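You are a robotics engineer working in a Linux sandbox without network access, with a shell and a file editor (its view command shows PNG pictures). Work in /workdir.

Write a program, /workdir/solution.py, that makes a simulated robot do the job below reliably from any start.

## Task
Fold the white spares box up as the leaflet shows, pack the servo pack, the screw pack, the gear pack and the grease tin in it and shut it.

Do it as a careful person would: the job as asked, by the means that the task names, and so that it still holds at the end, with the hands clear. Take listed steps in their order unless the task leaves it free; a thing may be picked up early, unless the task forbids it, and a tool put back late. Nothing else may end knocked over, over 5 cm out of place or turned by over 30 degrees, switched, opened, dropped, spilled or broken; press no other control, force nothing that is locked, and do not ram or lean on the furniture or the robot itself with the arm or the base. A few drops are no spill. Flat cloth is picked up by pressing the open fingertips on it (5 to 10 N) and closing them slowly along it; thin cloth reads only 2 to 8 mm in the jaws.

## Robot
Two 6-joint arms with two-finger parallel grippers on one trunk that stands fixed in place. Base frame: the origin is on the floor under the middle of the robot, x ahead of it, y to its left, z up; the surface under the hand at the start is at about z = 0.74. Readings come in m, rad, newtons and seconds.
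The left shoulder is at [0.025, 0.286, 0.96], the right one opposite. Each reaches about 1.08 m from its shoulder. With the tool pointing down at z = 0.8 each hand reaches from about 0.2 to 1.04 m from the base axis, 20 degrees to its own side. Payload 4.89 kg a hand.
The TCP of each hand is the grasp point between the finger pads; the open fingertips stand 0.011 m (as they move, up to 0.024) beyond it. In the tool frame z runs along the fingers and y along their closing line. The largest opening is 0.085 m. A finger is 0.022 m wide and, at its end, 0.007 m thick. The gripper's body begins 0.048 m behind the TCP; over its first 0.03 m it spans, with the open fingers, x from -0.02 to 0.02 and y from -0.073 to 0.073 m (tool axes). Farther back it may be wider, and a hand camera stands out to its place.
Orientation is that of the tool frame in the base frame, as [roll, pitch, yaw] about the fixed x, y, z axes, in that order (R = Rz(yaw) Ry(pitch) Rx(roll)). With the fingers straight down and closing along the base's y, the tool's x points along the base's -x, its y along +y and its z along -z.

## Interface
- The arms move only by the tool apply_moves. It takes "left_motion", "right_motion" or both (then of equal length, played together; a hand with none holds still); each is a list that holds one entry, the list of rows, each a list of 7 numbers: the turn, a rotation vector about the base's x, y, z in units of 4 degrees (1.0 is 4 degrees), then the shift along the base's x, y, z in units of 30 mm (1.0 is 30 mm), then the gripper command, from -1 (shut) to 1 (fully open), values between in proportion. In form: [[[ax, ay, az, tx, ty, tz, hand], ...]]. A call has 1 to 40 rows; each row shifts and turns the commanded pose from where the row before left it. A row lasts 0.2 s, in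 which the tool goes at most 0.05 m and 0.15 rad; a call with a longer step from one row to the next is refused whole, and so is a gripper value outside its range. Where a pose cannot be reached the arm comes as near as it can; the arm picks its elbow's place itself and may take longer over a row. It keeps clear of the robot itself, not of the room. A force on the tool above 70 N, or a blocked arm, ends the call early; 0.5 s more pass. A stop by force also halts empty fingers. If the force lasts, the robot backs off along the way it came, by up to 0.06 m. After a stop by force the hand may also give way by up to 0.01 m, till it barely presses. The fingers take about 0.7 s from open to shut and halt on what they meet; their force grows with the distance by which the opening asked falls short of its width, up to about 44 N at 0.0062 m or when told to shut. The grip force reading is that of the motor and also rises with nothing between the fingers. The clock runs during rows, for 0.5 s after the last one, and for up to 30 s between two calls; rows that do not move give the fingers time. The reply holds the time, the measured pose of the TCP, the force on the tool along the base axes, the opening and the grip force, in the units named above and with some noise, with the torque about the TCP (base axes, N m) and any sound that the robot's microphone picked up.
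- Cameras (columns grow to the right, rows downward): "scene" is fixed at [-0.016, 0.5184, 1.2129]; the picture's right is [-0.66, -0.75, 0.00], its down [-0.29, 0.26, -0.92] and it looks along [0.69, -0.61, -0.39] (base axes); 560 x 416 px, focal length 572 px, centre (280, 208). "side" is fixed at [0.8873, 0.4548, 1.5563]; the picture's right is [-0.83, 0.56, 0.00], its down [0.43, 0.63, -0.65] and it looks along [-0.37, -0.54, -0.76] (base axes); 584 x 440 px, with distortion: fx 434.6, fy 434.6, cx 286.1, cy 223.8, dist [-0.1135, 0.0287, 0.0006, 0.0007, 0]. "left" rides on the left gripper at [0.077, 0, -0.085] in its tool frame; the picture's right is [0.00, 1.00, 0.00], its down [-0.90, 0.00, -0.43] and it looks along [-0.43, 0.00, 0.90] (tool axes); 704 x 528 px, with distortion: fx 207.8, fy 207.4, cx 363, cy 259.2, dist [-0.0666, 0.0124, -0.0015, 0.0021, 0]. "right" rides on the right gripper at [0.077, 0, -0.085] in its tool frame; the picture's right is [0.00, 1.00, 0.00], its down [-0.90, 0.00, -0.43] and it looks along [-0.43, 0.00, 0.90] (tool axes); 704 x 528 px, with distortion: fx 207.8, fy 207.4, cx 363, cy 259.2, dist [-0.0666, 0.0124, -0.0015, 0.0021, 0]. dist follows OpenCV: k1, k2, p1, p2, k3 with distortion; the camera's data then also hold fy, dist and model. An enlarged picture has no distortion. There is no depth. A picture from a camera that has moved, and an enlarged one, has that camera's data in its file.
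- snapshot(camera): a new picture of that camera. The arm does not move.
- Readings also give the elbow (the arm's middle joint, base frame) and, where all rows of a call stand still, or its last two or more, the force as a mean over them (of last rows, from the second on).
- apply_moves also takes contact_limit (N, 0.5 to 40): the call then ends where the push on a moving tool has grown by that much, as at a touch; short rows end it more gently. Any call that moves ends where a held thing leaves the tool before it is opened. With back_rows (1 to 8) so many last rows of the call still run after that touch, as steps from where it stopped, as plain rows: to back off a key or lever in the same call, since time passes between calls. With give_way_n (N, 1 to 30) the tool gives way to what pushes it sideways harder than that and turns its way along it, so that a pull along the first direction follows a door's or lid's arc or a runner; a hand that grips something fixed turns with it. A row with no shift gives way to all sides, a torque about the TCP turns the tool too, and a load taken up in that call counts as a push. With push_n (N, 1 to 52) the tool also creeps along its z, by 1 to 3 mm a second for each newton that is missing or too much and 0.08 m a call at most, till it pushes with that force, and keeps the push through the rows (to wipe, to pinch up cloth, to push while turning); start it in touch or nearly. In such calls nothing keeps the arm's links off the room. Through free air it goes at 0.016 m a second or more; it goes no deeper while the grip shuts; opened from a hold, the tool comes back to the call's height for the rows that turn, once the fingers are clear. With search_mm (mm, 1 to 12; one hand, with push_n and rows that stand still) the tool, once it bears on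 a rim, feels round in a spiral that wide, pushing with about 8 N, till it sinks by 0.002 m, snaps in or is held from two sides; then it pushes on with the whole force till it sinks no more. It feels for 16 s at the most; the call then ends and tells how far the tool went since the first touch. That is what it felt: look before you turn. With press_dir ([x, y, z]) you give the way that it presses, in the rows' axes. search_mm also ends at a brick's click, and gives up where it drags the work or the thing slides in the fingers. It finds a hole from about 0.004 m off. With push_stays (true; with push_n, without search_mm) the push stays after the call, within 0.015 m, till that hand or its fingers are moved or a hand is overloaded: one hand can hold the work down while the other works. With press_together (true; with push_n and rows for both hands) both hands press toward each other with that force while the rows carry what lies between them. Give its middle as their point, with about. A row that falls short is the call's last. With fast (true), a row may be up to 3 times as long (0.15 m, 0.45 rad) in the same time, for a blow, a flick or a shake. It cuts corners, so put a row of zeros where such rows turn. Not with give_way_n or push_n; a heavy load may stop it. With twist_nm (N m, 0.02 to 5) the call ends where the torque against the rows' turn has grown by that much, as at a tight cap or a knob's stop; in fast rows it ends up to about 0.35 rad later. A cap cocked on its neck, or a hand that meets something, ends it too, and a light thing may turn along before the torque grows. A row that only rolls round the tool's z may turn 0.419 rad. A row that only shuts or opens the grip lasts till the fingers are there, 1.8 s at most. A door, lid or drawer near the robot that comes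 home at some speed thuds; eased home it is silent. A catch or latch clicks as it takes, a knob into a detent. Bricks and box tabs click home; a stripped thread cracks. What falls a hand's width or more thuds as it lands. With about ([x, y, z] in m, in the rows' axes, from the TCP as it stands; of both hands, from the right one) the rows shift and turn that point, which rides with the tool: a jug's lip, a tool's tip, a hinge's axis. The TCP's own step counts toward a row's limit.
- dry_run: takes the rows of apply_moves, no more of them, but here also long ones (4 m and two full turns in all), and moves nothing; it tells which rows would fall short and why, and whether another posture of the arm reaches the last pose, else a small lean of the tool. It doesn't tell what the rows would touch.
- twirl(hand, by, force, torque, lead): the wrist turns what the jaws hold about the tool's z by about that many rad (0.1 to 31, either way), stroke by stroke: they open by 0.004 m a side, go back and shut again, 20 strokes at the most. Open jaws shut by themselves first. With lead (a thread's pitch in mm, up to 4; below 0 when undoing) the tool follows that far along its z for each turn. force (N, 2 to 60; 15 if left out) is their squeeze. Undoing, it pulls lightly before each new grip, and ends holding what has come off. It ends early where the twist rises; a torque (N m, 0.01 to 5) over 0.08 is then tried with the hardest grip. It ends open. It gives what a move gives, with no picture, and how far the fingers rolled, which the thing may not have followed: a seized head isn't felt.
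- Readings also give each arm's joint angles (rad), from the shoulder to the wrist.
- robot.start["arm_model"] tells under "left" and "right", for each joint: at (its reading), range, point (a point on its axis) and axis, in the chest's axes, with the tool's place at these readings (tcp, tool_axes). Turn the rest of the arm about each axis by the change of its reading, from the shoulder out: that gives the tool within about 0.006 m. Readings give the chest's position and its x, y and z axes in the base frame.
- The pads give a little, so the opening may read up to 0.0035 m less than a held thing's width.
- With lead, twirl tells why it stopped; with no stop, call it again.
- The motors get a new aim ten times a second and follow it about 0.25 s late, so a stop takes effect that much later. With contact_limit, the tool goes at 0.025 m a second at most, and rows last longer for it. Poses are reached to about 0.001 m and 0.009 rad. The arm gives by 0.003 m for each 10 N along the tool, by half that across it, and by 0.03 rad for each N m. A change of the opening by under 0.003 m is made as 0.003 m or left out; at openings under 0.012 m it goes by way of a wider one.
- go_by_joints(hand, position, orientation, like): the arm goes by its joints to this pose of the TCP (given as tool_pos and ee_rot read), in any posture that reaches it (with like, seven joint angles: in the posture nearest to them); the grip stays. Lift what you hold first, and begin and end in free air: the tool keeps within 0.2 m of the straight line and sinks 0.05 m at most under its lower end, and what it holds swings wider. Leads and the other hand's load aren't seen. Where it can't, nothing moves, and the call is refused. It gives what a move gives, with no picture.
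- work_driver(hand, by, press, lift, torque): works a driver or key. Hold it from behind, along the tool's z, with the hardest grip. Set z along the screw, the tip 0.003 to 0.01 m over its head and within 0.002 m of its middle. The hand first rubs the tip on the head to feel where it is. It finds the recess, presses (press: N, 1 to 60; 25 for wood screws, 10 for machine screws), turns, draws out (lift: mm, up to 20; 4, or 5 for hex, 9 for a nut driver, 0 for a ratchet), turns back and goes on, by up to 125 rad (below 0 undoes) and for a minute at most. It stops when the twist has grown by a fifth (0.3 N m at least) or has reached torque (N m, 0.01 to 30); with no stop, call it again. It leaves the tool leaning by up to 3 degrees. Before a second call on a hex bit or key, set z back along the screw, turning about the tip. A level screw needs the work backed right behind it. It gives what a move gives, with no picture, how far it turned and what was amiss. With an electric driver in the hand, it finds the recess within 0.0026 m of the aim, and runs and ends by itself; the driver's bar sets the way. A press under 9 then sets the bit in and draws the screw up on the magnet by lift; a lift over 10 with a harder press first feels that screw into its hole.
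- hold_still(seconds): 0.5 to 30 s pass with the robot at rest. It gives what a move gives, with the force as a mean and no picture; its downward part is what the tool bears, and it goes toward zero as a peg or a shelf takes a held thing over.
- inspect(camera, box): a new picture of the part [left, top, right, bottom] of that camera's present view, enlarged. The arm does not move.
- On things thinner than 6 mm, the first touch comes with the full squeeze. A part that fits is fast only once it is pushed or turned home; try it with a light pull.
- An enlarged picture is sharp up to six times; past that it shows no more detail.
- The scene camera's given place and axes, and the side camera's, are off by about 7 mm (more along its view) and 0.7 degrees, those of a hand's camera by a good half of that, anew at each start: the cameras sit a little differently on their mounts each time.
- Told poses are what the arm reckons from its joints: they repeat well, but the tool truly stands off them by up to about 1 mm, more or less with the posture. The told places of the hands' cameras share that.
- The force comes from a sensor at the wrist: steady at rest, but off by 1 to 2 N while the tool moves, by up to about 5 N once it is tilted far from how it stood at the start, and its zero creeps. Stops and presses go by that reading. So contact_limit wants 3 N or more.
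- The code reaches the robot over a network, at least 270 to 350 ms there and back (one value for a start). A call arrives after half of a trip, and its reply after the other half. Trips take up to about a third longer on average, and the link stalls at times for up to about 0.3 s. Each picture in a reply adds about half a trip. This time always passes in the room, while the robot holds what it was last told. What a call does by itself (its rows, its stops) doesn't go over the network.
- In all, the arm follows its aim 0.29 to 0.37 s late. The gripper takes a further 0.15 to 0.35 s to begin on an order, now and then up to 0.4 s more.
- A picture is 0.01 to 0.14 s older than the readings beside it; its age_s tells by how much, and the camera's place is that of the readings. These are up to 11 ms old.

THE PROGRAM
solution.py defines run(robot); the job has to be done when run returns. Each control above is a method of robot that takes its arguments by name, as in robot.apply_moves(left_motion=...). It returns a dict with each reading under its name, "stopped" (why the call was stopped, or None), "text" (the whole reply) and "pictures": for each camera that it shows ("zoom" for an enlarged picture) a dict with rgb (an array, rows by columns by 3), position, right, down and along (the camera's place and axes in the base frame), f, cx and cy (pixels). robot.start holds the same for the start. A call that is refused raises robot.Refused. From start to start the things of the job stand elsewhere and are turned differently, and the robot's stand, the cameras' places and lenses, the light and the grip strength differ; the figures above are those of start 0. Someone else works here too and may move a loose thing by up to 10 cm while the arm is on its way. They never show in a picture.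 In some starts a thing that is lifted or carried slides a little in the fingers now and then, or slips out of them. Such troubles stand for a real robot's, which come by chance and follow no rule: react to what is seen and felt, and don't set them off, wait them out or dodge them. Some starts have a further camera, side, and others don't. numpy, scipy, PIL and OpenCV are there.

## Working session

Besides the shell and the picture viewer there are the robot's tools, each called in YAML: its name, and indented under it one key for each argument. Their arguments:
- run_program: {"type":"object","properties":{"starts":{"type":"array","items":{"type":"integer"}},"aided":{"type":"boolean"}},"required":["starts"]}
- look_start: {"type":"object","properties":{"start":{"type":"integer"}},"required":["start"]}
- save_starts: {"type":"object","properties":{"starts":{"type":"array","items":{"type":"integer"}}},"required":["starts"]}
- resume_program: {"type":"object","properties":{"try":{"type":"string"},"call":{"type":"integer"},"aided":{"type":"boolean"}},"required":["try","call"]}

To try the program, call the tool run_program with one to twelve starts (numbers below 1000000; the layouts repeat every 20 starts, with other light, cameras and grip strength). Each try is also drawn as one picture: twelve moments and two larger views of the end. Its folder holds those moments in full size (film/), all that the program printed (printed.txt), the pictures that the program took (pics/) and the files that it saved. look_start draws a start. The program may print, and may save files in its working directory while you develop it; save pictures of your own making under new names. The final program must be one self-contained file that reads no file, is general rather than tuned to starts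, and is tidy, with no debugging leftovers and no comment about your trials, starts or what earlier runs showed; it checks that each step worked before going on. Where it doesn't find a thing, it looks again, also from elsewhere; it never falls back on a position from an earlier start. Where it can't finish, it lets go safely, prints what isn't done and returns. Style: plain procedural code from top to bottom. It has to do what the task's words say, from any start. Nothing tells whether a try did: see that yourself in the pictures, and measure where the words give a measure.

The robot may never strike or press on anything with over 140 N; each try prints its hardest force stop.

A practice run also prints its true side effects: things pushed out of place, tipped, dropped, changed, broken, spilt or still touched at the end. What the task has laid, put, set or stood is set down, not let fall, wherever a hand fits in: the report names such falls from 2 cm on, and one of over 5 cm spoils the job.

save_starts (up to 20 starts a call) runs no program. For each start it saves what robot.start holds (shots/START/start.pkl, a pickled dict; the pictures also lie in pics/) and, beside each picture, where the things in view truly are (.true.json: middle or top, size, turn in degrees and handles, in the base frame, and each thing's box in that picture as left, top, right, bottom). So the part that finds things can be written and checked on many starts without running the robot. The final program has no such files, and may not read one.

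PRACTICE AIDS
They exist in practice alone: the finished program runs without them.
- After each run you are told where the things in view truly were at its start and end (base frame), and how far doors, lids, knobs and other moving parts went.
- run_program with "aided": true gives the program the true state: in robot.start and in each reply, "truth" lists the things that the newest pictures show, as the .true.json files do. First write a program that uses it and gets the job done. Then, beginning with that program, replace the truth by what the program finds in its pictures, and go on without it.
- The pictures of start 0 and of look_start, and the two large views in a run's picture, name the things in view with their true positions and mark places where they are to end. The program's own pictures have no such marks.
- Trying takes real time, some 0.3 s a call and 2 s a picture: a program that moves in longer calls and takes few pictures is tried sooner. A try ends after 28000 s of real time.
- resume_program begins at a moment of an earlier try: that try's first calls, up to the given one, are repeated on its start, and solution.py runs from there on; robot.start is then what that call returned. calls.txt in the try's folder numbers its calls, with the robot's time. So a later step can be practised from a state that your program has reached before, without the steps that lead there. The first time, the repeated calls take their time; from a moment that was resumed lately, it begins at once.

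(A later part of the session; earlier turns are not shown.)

```bash
cd /workdir; ls; wc -l src/*.py; cat build.py; cat src/a_model.py src/b_arms.py
```

```text
__pycache__
build.py
dev
layouts.pkl
m.png
m_left.png
m_scene.png
mk.sh
mo.py
mont.py
peek.py
pics
rect.py
res.npy
runs
shots
solution.py
src
start0
t.py
t2.py
top.py
vt.py
  112 src/a_model.py
  173 src/b_arms.py
  266 src/c_vision.py
  101 src/d_look.py
  207 src/e_things.py
  320 src/f_fold.py
   95 src/g_shut.py
   65 src/h_run.py
   77 src/z_debug.py
 1416 total
#!/usr/bin/env python3
# build.py [final] [state=RUN:STAGE] [stop=N] [extra=file] [snap=0]
import sys,glob,base64,zlib,py_compile
o=dict(a.split('=') if '=' in a else (a,1) for a in sys.argv[1:])
fs=sorted(glob.glob('/workdir/src/[a-y]_*.py')); s=''.join(open(f).read() for f in fs)
if 'final' in o:
    s=''.join(l for l in s.splitlines(True) if not l.rstrip().endswith('#D'))
else:
    if 'stop' in o: s+='\nSTOP=%s\n'%o['stop']
    if 'snap' in o: s+='\nSNAP=%s\n'%o['snap']
    if 'state' in o:
        r,k=o['state'].split(':'); f=glob.glob('/workdir/runs/%s*/**/state_%02d_*.pkl'%(r,int(k)),recursive=True); assert len(f)==1,f; print(f[0])
        s+='\nSTATE=%r\n'%base64.b64encode(zlib.compress(open(f[0],'rb').read()))
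    s+=open('/workdir/src/z_debug.py').read()
    if 'extra' in o: s+=open(o['extra']).read()
open('/workdir/solution.py','w').write(s); py_compile.compile('/workdir/solution.py',doraise=True); print(s.count('\n'),'lines')
"""Fold the white spares box from its flat blank, pack the four things in it and shut it.

Lengths are in mm and angles in degrees. The box frame has its origin on the table under the
middle of the box's floor, X to the box's right, Y toward its lid and Z up. The table frame is
the robot's base frame raised to the table top.
"""
import re

import cv2
import numpy as np
from scipy.ndimage import map_coordinates
from scipy.optimize import least_squares
from scipy.spatial.transform import Rotation

TABLE_HEIGHT = 740.0
HANDS = ("left", "right")
HAND = {-1: "left", 1: "right"}
SIDE = {"left": -1, "right": 1}
OTHER = {"left": "right", "right": "left"}
UP = np.array([0.0, 0.0, 1.0])
TABLE = (0.0, 0.0, 0.0)

# The things in their order of packing: length, width, height, colour, place in the box.
THINGS = {
    "servo pack": (52, 36, 20, "blue", (-29, -21)),
    "screw pack": (46, 30, 17, "red", (-30, 24)),
    "gear pack": (42, 32, 17, "green", (33, -21)),
    "grease tin": (39, 39, 17, "yellow", (33, 23)),
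}


def mirrored(half):
    return half + [(-x, y) for x, y in reversed(half)]


# The blank's panels: parent, a point of the crease, the way from the crease outward, outline.
PANELS = {
    "floor": (None, (0, 0), 0, mirrored([(81.5, -61.5), (81.5, 61.5)])),
    "front wall": ("floor", (0, -61.5), -90, mirrored([(82.8, -113), (82.8, -61.5)])),
    "wall top": ("front wall", (0, -113), -90, mirrored([(78.7, -119), (78.7, -113)])),
    "inner wall": ("wall top", (0, -119), -90, mirrored(
        [(27, -167.7), (29, -170.7), (61, -170.7), (63, -167.7), (75.9, -167.7), (78.8, -119)])),
    "back wall": ("floor", (0, 61.5), 90, mirrored([(81.5, 61.5), (81.5, 113)])),
    "lid": ("back wall", (0, 113), 90, mirrored([(78.2, 113), (78.2, 226.5)])),
    "flap": ("lid", (0, 226.5), 90, mirrored([(72.6, 226.5), (60.9, 268.8)])),
}
for s in (-1, 1):
    PANELS["side", s] = ("floor", (81.5 * s, 0), 90 - 90 * s, [
        (s * x, y) for x, y in ((81.5, -58.8), (132.8, -58.8), (132.8, 58.8), (81.5, 58.8))])
    PANELS["wing", s] = ("lid", (77 * s, 0), 90 - 90 * s, [
        (s * x, y) for x, y in ((77, 119.5), (86, 121), (95, 127.7), (104, 137.7), (112, 150.7),
                                (120.3, 166.3), (120.3, 202.8), (77, 219.8))])
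    for e in (-1, 1):
        PANELS["ear", s, e] = (("side", s), (0, 58.8 * e), 90 * e, [
            (s * x, e * y) for x, y in ((84.5, 58.8), (130.8, 58.8), (130.8, 97.5), (120.7, 117.5), (84.5, 117.5))])

# What the program knows at the moment.
S = {}


class Failed(Exception):
    """A step that could not be done."""


def cs(angle):
    return np.cos(np.radians(angle)), np.sin(np.radians(angle))


def level(azimuth):
    return np.array([*cs(azimuth), 0.0])


def unit(v):
    return np.asarray(v, float) / np.linalg.norm(v)


def wrap(angle):
    return (angle + 180) % 360 - 180


def turn(axis, angle):
    return Rotation.from_rotvec(np.radians(angle) * np.asarray(axis, float)).as_matrix()


def to_table(points, place=None):
    x, y, yaw = S["box"] if place is None else place
    return np.asarray(points, float) @ turn(UP, yaw).T + [x, y, 0]


def to_box(points, place=None):
    x, y, yaw = S["box"] if place is None else place
    return (np.asarray(points, float) - [x, y, 0]) @ turn(UP, yaw)


def panel_frames(place, folds):
    """For each panel, the turn and shift that take it from the flat blank to the table frame."""
    frames = {"floor": (turn(UP, place[2]), np.array([place[0], place[1], 0.0]))}
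    for name, (parent, crease, outward, _) in PANELS.items():
        if parent:
            R, t = frames[parent]
            fold, pivot = turn(level(outward - 90), folds[name]), np.array([*crease, 1.5])
            frames[name] = (R @ fold, t + R @ (pivot - fold @ pivot))
    return frames


def card_faces(place, folds):
    """The card as polygons in the table frame: both faces of each panel and its cut edges."""
    faces = []
    for name, (R, t) in panel_frames(place, folds).items():
        low, high = (np.array([(x, y, z) for x, y in PANELS[name][3]]) @ R.T + t for z in (0, 3))
        faces += [low, high] + [np.array([low[i - 1], low[i], high[i], high[i - 1]]) for i in range(len(low))]
    return faces


# ---------------------------------------------------------------- arms
# A pose is the TCP's place and axes in the table frame and the opening asked of the jaws.

def measured(hand):
    reading = S["reading"]
    return (np.array(reading[hand + "_tool_pos"]) * 1000 - TABLE_HEIGHT * UP,
            Rotation.from_euler("xyz", reading[hand + "_ee_rot"]).as_matrix())


def opening(hand):
    return S["reading"][hand + "_finger_gap"] * 1000


def force(hand):
    return np.array(S["reading"][hand + "_force"])


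def settle(*hands):
    """Count the next moves from where the hands are measured to be."""
    for hand in hands:
        S["aim"][hand] = (*measured(hand), S["aim"][hand][2])


def tool(camera, lean=0.0, toward=None):
    """Fingers down, the camera toward an azimuth; the wrist leans that way or toward another."""
    upright = np.column_stack([level(camera), np.cross(-UP, level(camera)), -UP])
    return turn(level((camera if toward is None else toward) + 90), lean) @ upright


def tool_along(up, camera):
    """The wrist in the direction up from the fingertips, the camera toward an azimuth."""
    z = -unit(up)
    x = unit(level(camera) - z * (level(camera) @ z))
    return np.column_stack([x, np.cross(z, x), z])


def finger_length(gap):
    """How far the fingertips stand beyond the TCP at this opening."""
    return np.sqrt(57.5 ** 2 - (gap / 2 - 5.7) ** 2) - 33


def tip(point, axes, gap=0.0, edge=(0, 0), ask=None, frame=None):
    """The pose that puts the fingertips' middle, or a point beside it (edge), at a point of the box."""
    frame = S["box"] if frame is None else frame
    R = turn(UP, frame[2]) @ axes
    return to_table(point, frame) - R @ [*edge, finger_length(gap)], R, gap if ask is None else ask


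def touching(point, normal, axes):
    """The pose in which the shut fingertips just touch a face at a point."""
    x, y, _ = abs(axes.T @ normal)
    return tip(point + normal * (11 * x + 7 * y), axes)


def shifted(pose, by):
    return pose[0] + by, pose[1], pose[2]


def raised(pose, by):
    return shifted(pose, by * UP)


def asking(pose, gap):
    return pose[0], pose[1], gap


def viewing(x, y, height, camera=180):
    """The pose in which a hand's camera stands at that height over a point of the table."""
    return np.array([x, y, height]) - tool(camera) @ [77, 0, -85], tool(camera), 0.0


def posture(hand, pose):
    """How much farther the arm could stretch in this pose, and the turn of its last joint."""
    s = -SIDE[hand]
    x, _, z = pose[1].T
    wrist = pose[0] - 242 * z - [60, 420 * s, 960 - TABLE_HEIGHT]
    pan = np.degrees(np.arctan2(wrist[1], wrist[0]) + s * np.arcsin(134 / max(134, np.hypot(*wrist[:2]))))
    link = unit(np.cross(z, level(pan + 90)))
    joint = wrist - 100 * link
    return 817 - np.hypot(joint @ level(pan), joint[2]), np.degrees(np.arctan2(np.cross(-link, x) @ z, -link @ x))


def ease(hand, poses):
    """The least margin to the arm's limits over these poses; below 0 one is out of reach."""
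    return min(min(stretch - 12, 2 * (165 - abs(roll))) for stretch, roll in (posture(hand, p) for p in poses))


def steps_through(paths, step):
    """Each hand's poses, row by row, through the given ones."""
    rows = {hand: [] for hand in paths}
    now = {hand: S["aim"][hand] for hand in paths}
    for i in range(max(len(path) for path in paths.values())):
        new = {hand: path[min(i, len(path) - 1)] for hand, path in paths.items()}
        shift = {hand: new[hand][0] - now[hand][0] for hand in paths}
        spin = {hand: np.degrees(Rotation.from_matrix(new[hand][1] @ now[hand][1].T).as_rotvec()) for hand in paths}
        count = max(1, *(int(np.ceil(max(np.linalg.norm(shift[h]) / step, np.linalg.norm(spin[h]) / 7))) for h in paths))
        for hand in paths:
            rows[hand] += [(now[hand][0] + shift[hand] * k / count, turn(spin[hand], k / count) @ now[hand][1], new[hand][2])
                           for k in range(1, count + 1)]
        now = new
    return rows


def play(rows, **options):
    """One call of apply_moves; returns why it stopped, if it did."""
    motions = {}
    for hand, poses in rows.items():
        motions[hand + "_motion"] = [[
            [*(np.degrees(Rotation.from_matrix(b[1] @ a[1].T).as_rotvec()) / 4).tolist(), *((b[0] - a[0]) / 30).tolist(),
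             float(np.clip(b[2] / 42.5 - 1, -1, 1))] for a, b in zip([S["aim"][hand]] + poses, poses)]]
    S["reading"] = reply = S["robot"].apply_moves(**motions, **options)
    dbg_reply(reply)  #D
    for hand, poses in rows.items():
        S["aim"][hand] = poses[-1]
    S["clicks"] += sum(line.count("click") for line in reply["text"].split("\n") if line.startswith("heard"))
    if reply["stopped"] or "out of reach" in reply["text"]:
        settle(*HANDS)
        return reply["stopped"] or "a pose is out of reach"
    return None


def move(paths, step=40.0, carrying=False, **options):
    """Take the hands through their poses together. Returns False if a touch, or the loss of what
    is carried, ended the move early."""
    rows = steps_through({hand: path if isinstance(path, list) else [path] for hand, path in paths.items()}, step)
    while any(rows.values()):
        stop = play({hand: poses[:40] for hand, poses in rows.items()}, **options)
        done = 40
        if stop and "held thing" in stop and not carrying:
            done = int(re.search(r"row (\d+)", stop).group(1)) - 1
            for hand in rows:
                S["aim"][hand] = asking(S["aim"][hand], rows[hand][done][2])
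        elif stop and ("held thing" in stop or "contact_limit" in options):
            return False
        elif stop:
            raise Failed(stop)
        rows = {hand: poses[done:] for hand, poses in rows.items()}
        if stop:
            rows = steps_through(rows, step)
    return True


def travel(goals, clear=115.0):
    """Go through free air: first straight up to a clear height, then over to the goals."""
    paths = {}
    for hand, goal in goals.items():
        start = raised(S["aim"][hand], max(0.0, clear + finger_length(0) - S["aim"][hand][0][2]))
        roll = posture(hand, goal)[1] - posture(hand, start)[1]
        halfway = Rotation.from_matrix([start[1] @ turn(UP, roll / 2), goal[1] @ turn(UP, -roll / 2)]).mean().as_matrix()
        paths[hand] = [start, ((start[0] + goal[0]) / 2, halfway, goal[2]), goal]
    move(paths)
    settle(*goals)


def bear(hand, pose, depth=11.0):
    """From a pose just over the card, press straight down with about 2 N for each mm of depth."""
    before = force(hand)
    outward = unit((pose[0] - [60, -420 * SIDE[hand], 0]) * [1, 1, 0])
    down = shifted(pose, -depth * (0.22 * outward + UP))
    move({hand: [pose, down]}, step=4)
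    move({hand: shifted(down, (force(hand) - before) * [0.18, 0.18, 0])})
    S["bearing"][hand] = pose
    dbg("bear", force(hand) - before)  #D
    return (force(hand) - before)[2]


def unbear(*hands):
    """Ease off the hands that press, the way they came."""
    paths = {hand: raised(S["bearing"].pop(hand), 3) for hand in hands if hand in S["bearing"]}
    if paths:
        move(paths, step=4)
```

```bash
cd /workdir; cat src/c_vision.py src/d_look.py
```

```text
# ---------------------------------------------------------------- pictures

CELL = 3.0
GRID = np.stack(np.meshgrid(np.arange(150, 1150, CELL), np.arange(-600, 700, CELL), [0.0], indexing="ij"), -1)[:, :, 0]


def prepare(camera, picture):
    """A picture without lens distortion, with a map that is +1 on white card and -1 on the table."""
    K = np.array([[picture["f"], 0, picture["cx"]], [0, picture.get("fy", picture["f"]), picture["cy"]], [0, 0, 1]])
    rgb = np.asarray(picture["rgb"], np.float32)[:, :, :3]
    if picture.get("dist") is not None:
        rgb = cv2.undistort(rgb, K, np.array(picture["dist"], float))
    soft = cv2.GaussianBlur(rgb, (0, 0), 1.0) + 4
    white = np.median(soft[soft.min(2) >= np.percentile(soft.min(2), 92)], axis=0)
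    red, _, blue = (soft / white).transpose(2, 0, 1)
    warm, bright = np.clip((np.log(red / blue) - 0.12) / 0.18, 0, 1), np.clip((blue - 0.3) / 0.2, 0, 1)
    return {"camera": camera, "K": K, "rgb": (rgb + 4) / white,
            "card": ((1 - warm) * bright - warm * np.clip((red - 0.15) / 0.1, 0, 1)).astype(np.float32),
            "position": np.array(picture["position"]) * 1000 - TABLE_HEIGHT * UP,
            "axes": np.array([picture["right"], picture["down"], picture["along"]], float)}


def take(*cameras):
    return [prepare(camera, S["robot"].snapshot(camera=camera)["pictures"][camera]) for camera in cameras]


def project(picture, points, mount=None):
    """Pixels of table-frame points. The mount holds the camera's shift, turn and edge blur."""
    mount = S["mounts"][picture["camera"]] if mount is None else mount
    seen = ((points - picture["position"]) @ picture["axes"].T - mount[:3]) @ turn(mount[3:6], 1)
    return (seen / np.maximum(seen[..., 2:], 10.0) @ picture["K"].T)[..., :2]


def project_all(picture, polygons):
    return np.split(project(picture, np.concatenate(polygons)), np.cumsum([len(p) for p in polygons])[:-1])


def sample(image, pixels):
    pixels = pixels.astype(np.float32)
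    return cv2.remap(image.astype(np.float32), pixels[..., 0], pixels[..., 1], cv2.INTER_LINEAR)


def filled(polygons, shape):
    mask = np.zeros(shape, np.uint8)
    for polygon in polygons:
        cv2.fillPoly(mask, [np.round(np.clip(polygon, -9000, 9000) * 16).astype(np.int32)], 1, shift=4)
    return mask


def cells(points):
    """Column and row of table-frame points in the maps of the table."""
    return (np.asarray(points)[..., :2] - GRID[0, 0, :2])[..., ::-1] / CELL


# ---------------------------------------------------------------- finding the box

def search_box(pictures, yaws, radius):
    """Coarse place of the box: its outline is laid over the table at each turn."""
    maps = [sample(p["card"], project(p, GRID)) for p in pictures]
    x, y, _ = S["box"]
    column, row = np.round(cells([x, y])).astype(int)
    best = (-np.inf, None)
    for yaw in yaws:
        score = 0
        for picture, seen in zip(pictures, maps):
            eye = picture["position"]
            shadows = [eye + (f - eye) * eye[2] / np.maximum(eye[2] - f[:, 2:], 30) for f in card_faces((x, y, yaw), S["folds"])]
            mask = filled([(f[:, 1::-1] - [y, x]) / CELL + 110 for f in shadows], (221, 221)).astype(np.float32)
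            rim = cv2.blur(mask, (3, 3)) - cv2.blur(mask, (15, 15))
            score = score + cv2.filter2D(seen, -1, rim + 0.05 * mask, borderType=cv2.BORDER_CONSTANT)
        score[np.hypot(GRID[..., 0] - x, GRID[..., 1] - y) > radius] = -np.inf
        if score.max() > best[0]:
            best = (score.max(), (*GRID.reshape(-1, 3)[score.argmax(), :2], yaw))
    S["box"] = np.array(best[1])


def search_fold(pictures, name, low, high):
    """Coarse angle of a fold: the one at which the box covers most card and least table."""
    expected = S["folds"][name]
    angles = np.arange(low, high + 1, 5.0)
    scores = -0.3 * abs(angles - expected)
    for i, angle in enumerate(angles):
        faces = card_faces(S["box"], {**S["folds"], name: angle})
        for picture in pictures:
            scores[i] += (picture["card"] * filled(project_all(picture, faces), picture["card"].shape)).sum()
    S["folds"][name] = angles[scores.argmax()]


def rim_points():
    """Points along the card's cut edges, each with its panel and the edge's direction."""
    names, points, directions = [], [], []
    for name, (_, _, _, outline) in PANELS.items():
        corners = np.array([(x, y, 0.0) for x, y in outline])
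        for a, b in zip(corners, np.roll(corners, -1, axis=0)):
            length = np.linalg.norm(b - a)
            for d in np.arange(3, length - 2.9, 3.0):
                for z in (0, 3):
                    names.append(list(PANELS).index(name))
                    points.append(a + unit(b - a) * d + z * UP)
                    directions.append(unit(b - a))
    return np.array(names), np.array(points), np.array(directions)


RIM_PANEL, RIM_POINT, RIM_DIRECTION = rim_points()


def rim(place, folds, along=0.0):
    R, t = (np.array(part)[RIM_PANEL] for part in zip(*panel_frames(place, folds).values()))
    return np.einsum("nij,nj->ni", R, RIM_POINT + along * RIM_DIRECTION) + t


def card_edges(picture, span):
    """Where the card's outline against the table lies, within span pixels of where it is expected."""
    height, width = picture["card"].shape
    pixels = project(picture, rim(S["box"], S["folds"]))
    normals = (project(picture, rim(S["box"], S["folds"], 1.0)) - pixels)[:, ::-1] * [1, -1]
    normals /= np.linalg.norm(normals, axis=1, keepdims=True) + 1e-9
    mask = filled([4 * f for f in project_all(picture, card_faces(S["box"], S["folds"]))], (4 * height, 4 * width))

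    def covered(distance):
        return map_coordinates(mask, 4 * (pixels + distance * normals).T[::-1], order=0, cval=1) > 0

    normals[covered(0.4)] *= -1
    index = np.flatnonzero(~covered(0.4) & ~covered(3) & ~covered(5) & covered(-2.5))
    if len(index) == 0:
        return index, pixels[index], normals[index], 0
    steps = np.arange(-span - 4, span + 4.1, 0.5)
    lines = sample(picture["rgb"], pixels[index, None] + steps[:, None] * normals[index, None]) + 0.01
    inner, outer = cv2.blur(lines, (3, 1))[:, 3:-13], cv2.blur(lines, (3, 1))[:, 13:-3]
    fall = cv2.GaussianBlur(lines[:, 7:-9, 2] - lines[:, 9:-7, 2], (5, 1), 1.0)
    warmth_in, warmth_out = (np.log(c[..., 0] / c[..., 2]) for c in (inner, outer))
    likely = (warmth_in < 0.22) & (warmth_out - warmth_in > 0.15) & (outer[..., 0] > 0.15) & (inner[..., 2] > 1.25 * outer[..., 2])
    peak = (fall >= np.roll(fall, 1, 1)) & (fall > np.roll(fall, -1, 1)) & (fall > 0.04) & likely
    peak[:, [0, -1]] = False
    k = np.where(peak, fall / (1 + (steps[8:-8] / span) ** 2), 0).argmax(1)
    found = np.flatnonzero(peak.any(1))
    a, b, c = (fall[found, k[found] + i] for i in (-1, 0, 1))
    offset = steps[8:-8][k[found]] + 0.25 * (a - c) / (a - 2 * b + c)
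    return index[found], pixels[index[found]] + offset[:, None] * normals[index[found]], normals[index[found]], len(index)


def fit_box(pictures, free=(), calibrate=False):
    """Refine the box's place, the free folds and, if asked, the cameras' mounts on the card's edges.

    Returns the share of the outline that is seen where it should be."""
    cameras = sorted({p["camera"] for p in pictures}) if calibrate else []
    first = np.r_[S["box"], [S["folds"][name] for name in free], *(S["mounts"][c] for c in cameras)]
    doubt = np.r_[30, 30, 10, [25] * len(free), [5, 5, 8, 0.5, 0.5, 0.5, 0.3] * len(cameras)]

    def unpack(x):
        mounts = dict(zip(cameras, x[3 + len(free):].reshape(-1, 7)))
        return x[:3], {**S["folds"], **dict(zip(free, x[3:]))}, {**S["mounts"], **mounts}

    def misses(x):
        place, folds, mounts = unpack(x)
        points = rim(place, folds)
        return np.concatenate([((project(p, points[index], mounts[p["camera"]]) - pixels) * normals).sum(1) + mounts[p["camera"]][6]
                               for p, (index, pixels, normals, _) in zip(pictures, edges)])

    x = first
    for span in (14, 9, 6, 3, 2):
        edges = [card_edges(p, span) for p in pictures]
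        x = least_squares(lambda v: np.r_[misses(v), (v - first) / doubt], x, loss="cauchy", f_scale=span / 5, max_nfev=12, x_scale=doubt).x
        S["box"], S["folds"], S["mounts"] = unpack(x)
    S["miss"] = misses(x); S["edges"] = edges  #D
    return np.sum(abs(misses(x)) < 1) / max(1, sum(e[3] for e in edges))


# ---------------------------------------------------------------- finding the table and the things

def outline(place):
    """The flat blank's panels, laid on the table at that place."""
    return [to_table([(x, y, 0) for x, y in panel[3]], place) for panel in PANELS.values()]


def distance_from(polygons):
    """Map of the table with each cell's distance from the nearest polygon."""
    return cv2.distanceTransform(1 - filled([cells(p) for p in polygons], GRID.shape[:2]), cv2.DIST_L2, 5) * CELL


def find_table(pictures):
    """The free rectangle of table top around the blank, as each side's outward normal and offset."""
    away = distance_from(outline(S["box"]))
    votes = 0
    for picture in pictures:
        pixels = project(picture, GRID)
        colour = np.log(sample(cv2.GaussianBlur(picture["rgb"], (0, 0), 1.5), pixels) + 0.005)
        brown = np.median(colour[(away > 15) & (away < 60) & (sample(picture["card"], pixels) < -0.5)], axis=0)
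        red, green, blue = (colour - brown).transpose(2, 0, 1)
        like = (abs(red - green) < 0.09) & (abs(green - blue) < 0.16) & (green > -0.9) & (green < -0.5 * brown[1])
        votes = votes + np.where(like, 1.0, -1.0 * (green > -0.7))
    votes = np.where(away < 6, 0.2, np.sign(votes))[::2, ::2].ravel()
    middle = to_table([0, 49, 0])
    best = (-np.inf, None)
    for yaw in range(-45, 45):
        normals = np.array([level(yaw + 90 * k) for k in range(4)])
        reach = (GRID[::2, ::2].reshape(-1, 3) - middle) @ normals.T
        limits = np.full(4, 150.0)
        for k in list(range(4)) * 3:
            band = (reach[:, k] >= 0) & (reach[:, k - 1] < limits[k - 1]) & (reach[:, k - 3] < limits[k - 3])
            limits[k] = 3 + 3 * np.cumsum(np.bincount((reach[band, k] / 3).astype(int), votes[band])).argmax()
        score = votes[(reach < limits).all(1)].sum()
        if score > best[0]:
            best = (score, (normals, limits + normals @ middle))
    S["table"] = best[1]


def room(points):
    """How far points lie inside each side of the table."""
    normals, offsets = S["table"]
    return offsets - np.asarray(points)[..., :2] @ normals[:, :2].T


def colourful(rgb, colour):
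    """0 to 1: how clearly the pixels have that colour."""
    red, green, blue = np.log(rgb + 0.02).transpose(2, 0, 1)
    excess = {"red": red - np.maximum(green, blue) - 0.5, "yellow": np.minimum(red, green) - blue - 0.55,
              "green": green - np.maximum(red, blue) - 0.06, "blue": blue - np.maximum(red, green) - 0.1}[colour]
    return np.clip(excess / 0.2, 0, 1) * (rgb.max(2) > 0.15)


def thing_outline(name, place, margin=0.0):
    a, b = THINGS[name][0] / 2 + margin, THINGS[name][1] / 2 + margin
    corners = [a * level(t) for t in range(0, 360, 15)] if a == b else [(a, b, 0), (-a, b, 0), (-a, -b, 0), (a, -b, 0)]
    return to_table(corners, place)


def match_thing(name, pictures, centre, radius, floor):
    """Best place for a thing's silhouette within radius of centre, and how well it fits there."""
    length, width, height, colour, _ = THINGS[name]
    cell = 1.0 if radius < 50 else 3.0
    half = int(66 / cell)
    steps = np.arange(-radius - 50, radius + 50, cell)
    grid = np.stack(np.meshgrid(centre[0] + steps, centre[1] + steps, [floor + height], indexing="ij"), -1)[:, :, 0]
    own = [colourful(sample(p["rgb"], project(p, grid)), colour) for p in pictures]
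    seen = [np.maximum(o, 0.4 * np.clip(sample(p["card"], project(p, grid)) + 0.6, 0, 1)).astype(np.float32) for o, p in zip(own, pictures)]
    coloured = cv2.blur(np.max(own, 0).astype(np.float32), (int(width / cell),) * 2)
    allowed = (coloured > 0.15) & (room(grid).min(2) > 0) & (np.hypot(steps[:, None], steps) <= radius)
    best = (0.0, None)
    for yaw in np.arange(0, 180, 2 * cell) if length > width else [0]:
        score = 0
        for picture, image in zip(pictures, seen):
            eye = picture["position"] - [centre[0], centre[1], floor]
            masks = []
            for margin in (0, 6):
                top = thing_outline(name, (0, 0, yaw), margin)
                hull = cv2.convexHull(np.r_[top, top + (eye - top) * height / eye[2]][:, 1::-1].astype(np.float32))[:, 0]
                fine = filled([(hull / cell + half) * 4 + 1.5], (8 * half + 4,) * 2).astype(np.float32)
                masks.append(cv2.resize(fine, (2 * half + 1,) * 2, interpolation=cv2.INTER_AREA))
            inside, around = masks[0], masks[1] - masks[0]
            score = score + cv2.filter2D(image, -1, inside / inside.sum() - around / around.sum()) / len(pictures)
        score[~allowed] = 0
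        if score.max() > best[0]:
            best = (score.max(), np.array([*grid.reshape(-1, 3)[score.argmax(), :2], yaw]))
    return best


def find_thing(name, pictures, centre, radius, floor=0.0):
    """Place of a thing within radius of centre, or None if it is not seen there."""
    score, place = match_thing(name, pictures, centre, radius, floor)
    if place is not None:
        score, place = match_thing(name, pictures, place, 24, floor)
    S["score"] = score  #D
    return place if score > 0.25 else None


# ---------------------------------------------------------------- looking

def rest(*hands):
    """Lift the hands to where their cameras see the whole box."""
    unbear(*hands)
    x, y, _ = S["box"]
    travel({hand: viewing(min(x + 20, 600), np.clip(y, -100, 140) - 135 * SIDE[hand], 275) for hand in hands}, S["clear"])


def look(expected=None):
    """Measure the box's place, and the folds given with their expected, least and greatest angle."""
    expected = expected or {}
    rest(*HANDS)
    for cameras in (HANDS, HANDS + ("scene",)):
        pictures = take(*cameras)
        for searching in (False, True):
            if searching:
                search_box(pictures, S["box"][2] + np.arange(-60, 61, 4), 150)
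            S["folds"].update({name: angles[0] for name, angles in expected.items()})
            fit_box(pictures)
            for name, (_, low, high) in expected.items():
                search_fold(pictures, name, low, high)
            seen = fit_box(pictures, [name for name in PANELS if name in expected or S["folds"][name] != 0])
            dbg_look(seen, searching)  #D
            if seen > 0.5:
                return pictures
    raise Failed("the box is not seen where it should be")


def overview(x=500, y=0):
    """Pictures of the whole table from high above it and from the fixed camera."""
    unbear(*HANDS)
    goals = {}
    for hand in HANDS:
        position, axes, _ = viewing(x, y - 190 * SIDE[hand], 500)
        goals[hand] = (position, turn(level(90), 8) @ axes, 0.0)
    travel(goals, 250)
    return take("left", "right", "scene")


def calibrate(pictures):
    """Find how the cameras sit on their mounts, from the blank as seen from several sides."""
    x, y, _ = S["work"]
    travel({hand: viewing(x + 60, y - 75 * SIDE[hand], 270, 100 * SIDE[hand]) for hand in HANDS})
    pictures = pictures + take(*HANDS)
    travel({hand: viewing(x, y - 150 * SIDE[hand], 240, -140 * SIDE[hand]) for hand in HANDS})
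    pictures += take(*HANDS)
    for _ in range(2):
        seen = fit_box(pictures, [name for name in PANELS if S["folds"][name] != 0], calibrate=True)
    dbg_look(seen, False); dbg("mounts", *(S["mounts"][c] for c in HANDS))  #D
    if seen < 0.5:
        raise Failed("the blank's outline is not seen clearly")


def find_things(names, pictures):
    """Note where these things lie; those that are not seen are looked for from other places."""
    for view in ((500, 0), (580, 90), (440, -90), None):
        for name in names:
            S["things"][name] = find_thing(name, pictures, (650, 50), 500)
        names = [name for name in names if S["things"][name] is None]
        if not names:
            return
        if view:
            pictures = overview(*view)
    raise Failed("not found: " + ", ".join(names))


def far_room(points):
    """Least distance of points from the table's sides where the leaflet or the next table may be."""
    return room(points)[..., S["table"][0][:, 0] > -0.3].min()


def working_place():
    """Where the blank lies best for both arms, its lid away from the robot and clear of the leaflet."""
    places = [(x, y, -90.0) for x in range(470, 600, 3) for y in range(-80, 120, 5)]
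    places.sort(key=lambda p: np.hypot(p[0] - 528, (p[1] - 40) / 2))
    for place in places:
        floor = to_table([(x, y, 0) for x in (-100, 100) for y in (-85, 85)], place)
        hands = to_table([(x, y, 0) for x, y in ((-240, 183), (-60, 315), (60, 315), (240, 183))], place)
        if room(floor).min() >= 0 and far_room(hands) >= 0 and far_room(to_table((0, 49, 0), place)) >= 245:
            return np.array(place)
    return None


def survey():
    """Find the blank, the table and the things, and choose the place to work at."""
    for view in ((500, 0), (580, 90), (440, -90)):
        pictures = overview(*view)
        S["box"] = np.array([600.0, 50.0, 0.0])
        search_box(pictures, range(-180, 180, 4), 500)
        if fit_box(pictures, calibrate=True) > 0.5:
            find_table(pictures)
            S["work"] = working_place()
            if S["work"] is not None:
                calibrate(pictures)
                find_things(list(THINGS), pictures)
                dbg("work", S["work"], S["table"][1]); dbg_things()  #D
                return
    raise Failed("the flat blank, or room to fold it, is not found")
```

```bash
cd /workdir; cat src/e_things.py src/h_run.py src/z_debug.py
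```

```text
# ---------------------------------------------------------------- moving the things

def block(x0, x1, y0, y1, frame):
    return to_table([(x0, y0, 0), (x1, y0, 0), (x1, y1, 0), (x0, y1, 0)], frame)


def hull(polygons):
    return cv2.convexHull(np.concatenate(polygons)[:, :2].astype(np.float32))[:, 0].astype(float)


def apart(a, others):
    """The gap between a convex polygon and the nearest of some others; below 0 they overlap."""
    gaps = [np.inf]
    for b in others:
        sides = np.concatenate([p[:, :2] - np.roll(p[:, :2], 1, axis=0) for p in (a, b)])
        normals = sides[:, ::-1] * [1, -1] / np.linalg.norm(sides, axis=1, keepdims=True)
        p, q = a[:, :2] @ normals.T, b[:, :2] @ normals.T
        gaps.append(max((p.min(0) - q.max(0)).max(), (q.min(0) - p.max(0)).max()))
    return min(gaps)


def other_things(name):
    return [thing_outline(other, place) for other, place in S["things"].items() if other != name]


def walls():
    """The standing walls as seen from above, widened by the room that a finger's joint takes."""
    if S["folds"]["front wall"] < 45:
        return [block(66 * s, 125 * s, -118, 118, S["box"]) for s in (-1, 1) if S["folds"]["side", s] > 20]
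    return [block(*limits, S["box"]) for limits in ((-97, -68, -70, 230), (68, 97, -70, 230), (-85, 85, -72, -48), (-85, 85, 50, 230))]


def floor_under(place):
    x, y, _ = to_box([place[0], place[1], 0])
    return 3.0 if abs(x) < 80 and abs(y) < 60 else 0.0


# A grasp is the hand, the azimuth of its camera in the thing's own frame, and its lean.

def span(name, grasp):
    return THINGS[name][0 if grasp[1] % 180 else 1]


def grasp_pose(name, grasp, place, height, spare):
    """The pose with the fingertips at that height and the jaws that much wider than the thing."""
    return tip((0, 0, height + 0.2 * grasp[2]), tool(grasp[1], grasp[2]), span(name, grasp) + max(0, spare),
               ask=span(name, grasp) + spare, frame=place)


def grasp_fits(name, grasp, place, spare):
    """Whether the arm reaches the thing there, with room for the jaws and for the camera."""
    half = (span(name, grasp) + spare) / 2 + 9
    jaws = block(-12, 12, -half, half, (place[0], place[1], place[2] + grasp[1]))
    camera = to_table(100 * level(grasp[1]), place)
    return (apart(jaws, other_things(name)) > 3 and apart(jaws, walls()) > 0 and far_room(camera) > -10
            and ease(grasp[0], [grasp_pose(name, grasp, place, z, spare) for z in (7, 100)]) > 0)


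def choose_grasp(name, lengthwise):
    """The easiest grasp for a thing where it lies, and how much wider than it the jaws may open."""
    length, width = THINGS[name][:2]
    place = S["things"][name]
    hands = sorted(HANDS, key=lambda hand: SIDE[hand] * (place[1] - S["work"][1]))
    for lean in (0,) if lengthwise else (0, 20, 35):
        for spare in (22, 10):
            for hand in hands:
                if length == width:
                    options = [((place[0], place[1], 90 + t), 90) for t in (0, 30, -30, 60, -60, 90, -90)]
                else:
                    options = [(place, camera) for camera in ((90, -90) if lengthwise else (90, -90, 0, 180))]
                    options.sort(key=lambda option: abs(wrap(place[2] + option[1] - 180)))
                for frame, camera in options:
                    if grasp_fits(name, (hand, camera, lean), frame, spare):
                        S["things"][name] = np.array(frame)
                        return (hand, camera, lean), spare
    return None, None


def pick(name, lengthwise):
    """Look at the thing from just above and take it. Returns the grasp, or None if there is none."""
    for _ in range(6):
        grasp, spare = choose_grasp(name, lengthwise)
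        if grasp is None:
            return None
        hand, planned = grasp[0], S["things"][name]
        floor = floor_under(planned)
        make_way(OTHER[hand])
        travel({hand: grasp_pose(name, grasp, planned, 100, spare)}, S["clear"])
        place = find_thing(name, take(hand), planned, 120, floor)
        dbg_thing(name, place, grasp, spare)  #D
        if place is None:
            find_things([name], overview())
            continue
        twist = (place[2] - planned[2] + 90) % 180 - 90 if THINGS[name][0] > THINGS[name][1] else 0
        S["things"][name] = place = np.array([place[0], place[1], planned[2] + twist])
        if np.hypot(*(place - planned)[:2]) > 12 or abs(twist) > 20 or not grasp_fits(name, grasp, place, spare - 4):
            continue
        move({hand: grasp_pose(name, grasp, place, floor + (60 if floor else 35), spare)})
        if move({hand: grasp_pose(name, grasp, place, floor + 7, spare)}, step=5, contact_limit=10):
            move({hand: [grasp_pose(name, grasp, place, floor + 7, -9)] * 4})
            dbg("  gripped", opening(hand))  #D
            if abs(opening(hand) - span(name, grasp)) < 4.5:
                return grasp
            move({hand: [grasp_pose(name, grasp, place, floor + 7, spare)] * 3})
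    raise Failed("the %s could not be picked up" % name)


def carry(name, grasp, place, height):
    """Carry the held thing to a place and set it down. Returns False if it was lost on the way."""
    hand, floor = grasp[0], floor_under(place)
    start, goal = (grasp_pose(name, grasp, p, height, -9) for p in (S["things"][name], place))
    roll = posture(hand, goal)[1] - posture(hand, start)[1]
    halfway = Rotation.from_matrix([start[1] @ turn(UP, roll / 2), goal[1] @ turn(UP, -roll / 2)]).mean().as_matrix()
    S["carrying"] = hand
    held = move({hand: [start, ((start[0] + goal[0]) / 2, halfway, goal[2]), goal]}, step=25, carrying=True)
    held = held and opening(hand) > span(name, grasp) - 5
    if held:
        settle(hand)
        move({hand: grasp_pose(name, grasp, place, floor + 7, -9)}, step=5, carrying=True, contact_limit=8)
        move({hand: [asking(S["aim"][hand], span(name, grasp) + 7)] * 3})
        S["things"][name] = np.array(place)
    S["carrying"] = None
    dbg("  carried", name, place, held)  #D
    travel({hand: asking(grasp_pose(name, grasp, place, 100, 7), S["aim"][hand][2])}, 100)
    found = find_thing(name, take(hand), place, 24, floor) if held else None
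    dbg_thing(name, found)  #D
    if found is None:
        find_things([name], overview())
    else:
        S["things"][name] = found
    return found is not None


def make_way(hand):
    """Keep a hand high on its own side while the other one works."""
    goal = viewing(420, S["work"][1] - 360 * SIDE[hand], 340)
    if np.linalg.norm(goal[0] - S["aim"][hand][0]) > 10:
        unbear(hand)
        travel({hand: goal}, 150)


def set_aside(name, zones):
    """Put a thing down at the nearest free spot outside the zones."""
    for _ in range(3):
        grasp = pick(name, lengthwise=False)
        if grasp is None:
            raise Failed("the %s cannot be reached" % name)
        here = S["things"][name]
        spots = [np.array([x, y, 180.0 - grasp[1]]) for x in range(280, 900, 10) for y in range(-450, 500, 10)]
        spots.sort(key=lambda spot: np.hypot(*(spot - here)[:2]))
        for spot in spots:
            shape = thing_outline(name, spot)
            if (room(shape).min() > 20 and far_room(spot) > 60 and apart(shape, zones) > 12 and apart(shape, other_things(name)) > 28
                    and grasp_fits(name, grasp, spot, 10) and any(grasp_fits(name, (grasp[0], c, 0), spot, 26) for c in (90, -90))):
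                break
        else:
            raise Failed("there is no free spot for the " + name)
        if carry(name, grasp, spot, 70 if walls() else 36):
            return
    raise Failed("the %s could not be set aside" % name)


def clear_zones(zones):
    """Set aside every thing that lies in the zones."""
    for _ in range(8):
        names = [name for name, place in S["things"].items() if apart(thing_outline(name, place), zones) < 5]
        if not names:
            return
        names.sort(key=lambda name: choose_grasp(name, False)[0] is None)
        set_aside(names[0], zones)
    raise Failed("the things could not be cleared out of the way")


def work_zones(place):
    """What the blank, and the fingers at its edges, take up at a place."""
    return [hull(outline(place)), block(-166, 166, -16, 16, place), block(-152, 152, 167, 199, place),
            block(-135, 135, -135, 135, place), block(-90, 90, -205, 300, place)]


def in_box(name):
    corners = to_box(thing_outline(name, S["things"][name]))
    return abs(corners[:, 0]).max() < 70 and -43 < corners[:, 1].min() and corners[:, 1].max() < 52


def pack(name):
    """Put a thing in the box, at its own place or the nearest free one."""
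    for _ in range(5):
        if in_box(name):
            return
        grasp = pick(name, lengthwise=True)
        if grasp is None:
            set_aside(name, work_zones(S["box"]))
            continue
        own = THINGS[name][4]
        for x, y in sorted(((own[0] + i, own[1] + k) for i in range(-80, 81, 2) for k in range(-60, 61, 2)),
                           key=lambda p: np.hypot(p[0] - own[0], p[1] - own[1])):
            place = np.array([*to_table((x, y, 0))[:2], S["box"][2] - 90 - grasp[1]])
            if (abs(x) < 50 and -41 < y - THINGS[name][1] / 2 and y + THINGS[name][1] / 2 < 47
                    and apart(thing_outline(name, place), other_things(name)) > 3 and grasp_fits(name, grasp, place, 4)):
                break
        else:
            raise Failed("there is no room in the box for the " + name)
        carry(name, grasp, place, 72)
    if not in_box(name):
        raise Failed("the %s is not in the box" % name)


# ---------------------------------------------------------------- the job

def let_go():
    """Set down what is carried, open the jaws a little and lift both hands clear."""
    settle(*HANDS)
    if S["carrying"]:
        hand = S["carrying"]
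        move({hand: raised(S["aim"][hand], 25 - S["aim"][hand][0][2])}, step=5, contact_limit=8)
    move({hand: [asking(S["aim"][hand], min(85, opening(hand) + 10))] * 3 for hand in HANDS})
    move({hand: raised(S["aim"][hand], max(0.0, 200 - S["aim"][hand][0][2])) for hand in HANDS}, step=15)


def run(robot):
    S.update(robot=robot, reading=robot.start, box=np.zeros(3), folds=dict.fromkeys(PANELS, 0.0), things={}, bearing={},
             mounts={camera: np.zeros(7) for camera in HANDS + ("scene",)}, clicks=0, carrying=None, clear=115.0)
    if dbg_resume(): return  #D
    S["aim"] = {hand: (*measured(hand), opening(hand)) for hand in HANDS}
    try:
        survey()
        job(0)  #D
    except (Failed, robot.Refused) as trouble:
        print("Not done: %s." % trouble)
        dbg_state("failed")  #D
        try:
            let_go()
        except (Failed, robot.Refused) as trouble:
            print("The hands could not be lifted clear: %s." % trouble)


def first_side():
    first = side_hands(list(HAND))[0]
    swept = [hull(outline(place)) for place in slide_path(S["box"], S["work"])]
    clear_zones(swept + work_zones(S["work"]) + [block(130 * first, 166 * first, -16, 16, S["box"])])
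    look()
    raise_side([first])
    S["first"] = first


def second_side():
    calibrate(take(*HANDS))
    raise_side([-S["first"]])


def ears():
    for s in (1, -1):
        fold_ears(s)
    push_sides(93, 10)
    look()


def lid_parts():
    for s in (1, -1):
        fold_wing(s)
    fold_flap()


def packing():
    S["clear"] = 150.0
    for name in THINGS:
        pack(name)


STAGES = [first_side, lambda: slide_blank(S["first"]), second_side, set_sides, ears, fold_front, lid_parts, fold_back_wall, packing, shut_lid]


import pickle, base64, zlib, time
np.set_printoptions(precision=1, suppress=True, linewidth=200)
DBG = {"calls": 0, "truth": {}}
STOP = globals().get("STOP", 99)
SHORT = {"front wall": "fw", "wall top": "wt", "inner wall": "iw", "back wall": "bw", "lid": "lid", "flap": "flap"}
for s, n in ((-1, "l"), (1, "r")):
    SHORT["side", s] = n + "s"; SHORT["wing", s] = n + "lw"; SHORT["ear", s, 1] = n + "be"; SHORT["ear", s, -1] = n + "fe"
def dbg(*a): print(*[round(x, 1) if isinstance(x, float) else x for x in a])
class Spy:
    def __init__(self, robot): self.robot = robot; self.Refused = robot.Refused; self.start = robot.start
    def __getattr__(self, name):
        def call(**kw):
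            DBG["calls"] += 1
            r = getattr(self.robot, name)(**kw)
            for t in r.get("truth") or []: DBG["truth"][t["name"].replace("white spares box ", "")] = t
            return r
        return call
def dbg_reply(r):
    extra = [l for l in r["text"].split("\n") if not l.startswith(("left_", "right_", "chest", "time_s", "truth", "stopped in", "stops so far"))]
    if extra: print("  >> #%d" % DBG["calls"], " | ".join(extra)[:250])
def true_folds():
    return {"".join(w[0] for w in k.split()) if k not in ("lid", "lid flap") else k.split()[-1]: t["now"] for k, t in DBG["truth"].items() if "now" in t}
def true_box():
    T = DBG["truth"]; t = T.get("white spares box")
    if not t: return None
    A = [(0, 0)]; Q = [t["centre"][:2]]
    for k, p in {"left side": (-81.5, 0), "right side": (81.5, 0), "front wall": (0, -61.5), "back wall": (0, 61.5)}.items():
        if k in T: A.append(p); Q.append(T[k]["pivot"][:2])
    if "inside" in T: A.append((0, 1.5)); Q.append(T["inside"]["top"][:2])
    A = np.array(A); Q = np.array(Q) * 1000; best = None
    for y in np.arange(t["yaw"] - .5, t["yaw"] + .51, .05):
        c, s = cs(y); d = Q - A @ np.array([[c, s], [-s, c]]); e = d.var(0).sum() + (y - t["yaw"]) ** 2 * 0.2
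        if best is None or e < best[0]: best = (e, np.r_[d.mean(0), y])
    return best[1]
def dbg_look(seen, searching):
    T = true_folds(); b = true_box()
    e = "" if b is None else "err %s" % np.r_[to_box([*b[:2], 0])[:2], wrap(b[2] - S["box"][2])]
    print("#%d look" % DBG["calls"], S["box"], "%.2f" % seen, "searched" if searching else "", e,
          " ".join("%s=%.0f%s" % (SHORT[k], v, "(%.0f)" % T[SHORT[k]] if SHORT[k] in T else "") for k, v in S["folds"].items() if v != 0))
    DBG["truth"] = {}
def dbg_state(tag):
    if not globals().get("SNAP", True): return
    DBG["truth"] = {}
    cam = "side" if "side" in DBG.get("cams", {}) and tag in ("over", "27", "squeezed", "click") else "scene"
    pic = DBG["cams"][cam]; P = to_table((0, 0, 40)) / 1000 + [0, 0, .74]; d = P - pic["position"]; z = d @ pic["along"]
    u, v, s = pic["cx"] + pic["f"] * (d @ pic["right"]) / z, pic["cy"] + pic["f"] * (d @ pic["down"]) / z, 0.17 * pic["f"] / z
    h, w = pic["shape"]
    S["robot"].inspect(camera=cam, box=[int(max(0, u - s)), int(max(0, v - .75 * s)), int(min(w, u + s)), int(min(h, v + .75 * s))])
    T = true_folds(); b = true_box()
    e = "" if b is None else "box %s tilt %s" % (np.r_[to_box([*b[:2], 0])[:2], wrap(b[2] - S["box"][2])], DBG["truth"]["white spares box"].get("tilt"))
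    print("#%d" % DBG["calls"], tag, e, " ".join("%s=%.0f" % kv for kv in sorted(T.items()) if abs(kv[1]) > 1))
    DBG["truth"] = {}
def dbg_thing(name, place, *more):
    t = DBG["truth"].get(name)
    e = "" if t is None or place is None else "err %s" % np.r_[np.array(t["centre"][:2]) * 1000 - place[:2], (t["yaw"] - place[2] + 90) % 180 - 90]
    print("#%d  thing" % DBG["calls"], name, place, "%.2f" % S.get("score", 0), e, *more)
def dbg_things():
    for n, p in S["things"].items(): dbg_thing(n, p)
def dbg_save(k):
    pickle.dump((k, {a: b for a, b in S.items() if a not in ("robot", "reading", "miss", "edges")}, DBG), open("state_%02d_%03d.pkl" % (k, DBG["calls"]), "wb"))
def job(first):
    for k in range(first, min(STOP, len(STAGES))):
        dbg_save(k); print("== stage", k, "call", DBG["calls"], "t", S["reading"]["time_s"]); STAGES[k]()
    dbg_save(min(STOP, len(STAGES))); print("DONE t", S["reading"]["time_s"])
def dbg_resume():
    S["robot"] = Spy(S["robot"])
    if "STATE" not in globals():
        DBG["cams"] = {c: {**{k: v for k, v in p.items() if k != "rgb"}, "shape": p["rgb"].shape[:2]} for c, p in S["robot"].start["pictures"].items()}
        return False
    k, state, d = pickle.loads(zlib.decompress(base64.b64decode(STATE))); S.update(state); DBG.update(d)
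    if "left_tool_pos" not in S["reading"]: S["reading"] = S["robot"].hold_still(seconds=0.5)
    try: globals().get("TEST", job)(k)
    except (Failed, S["robot"].Refused) as trouble:
        print("Not done: %s." % trouble); dbg_state("failed"); let_go()
    return True
```

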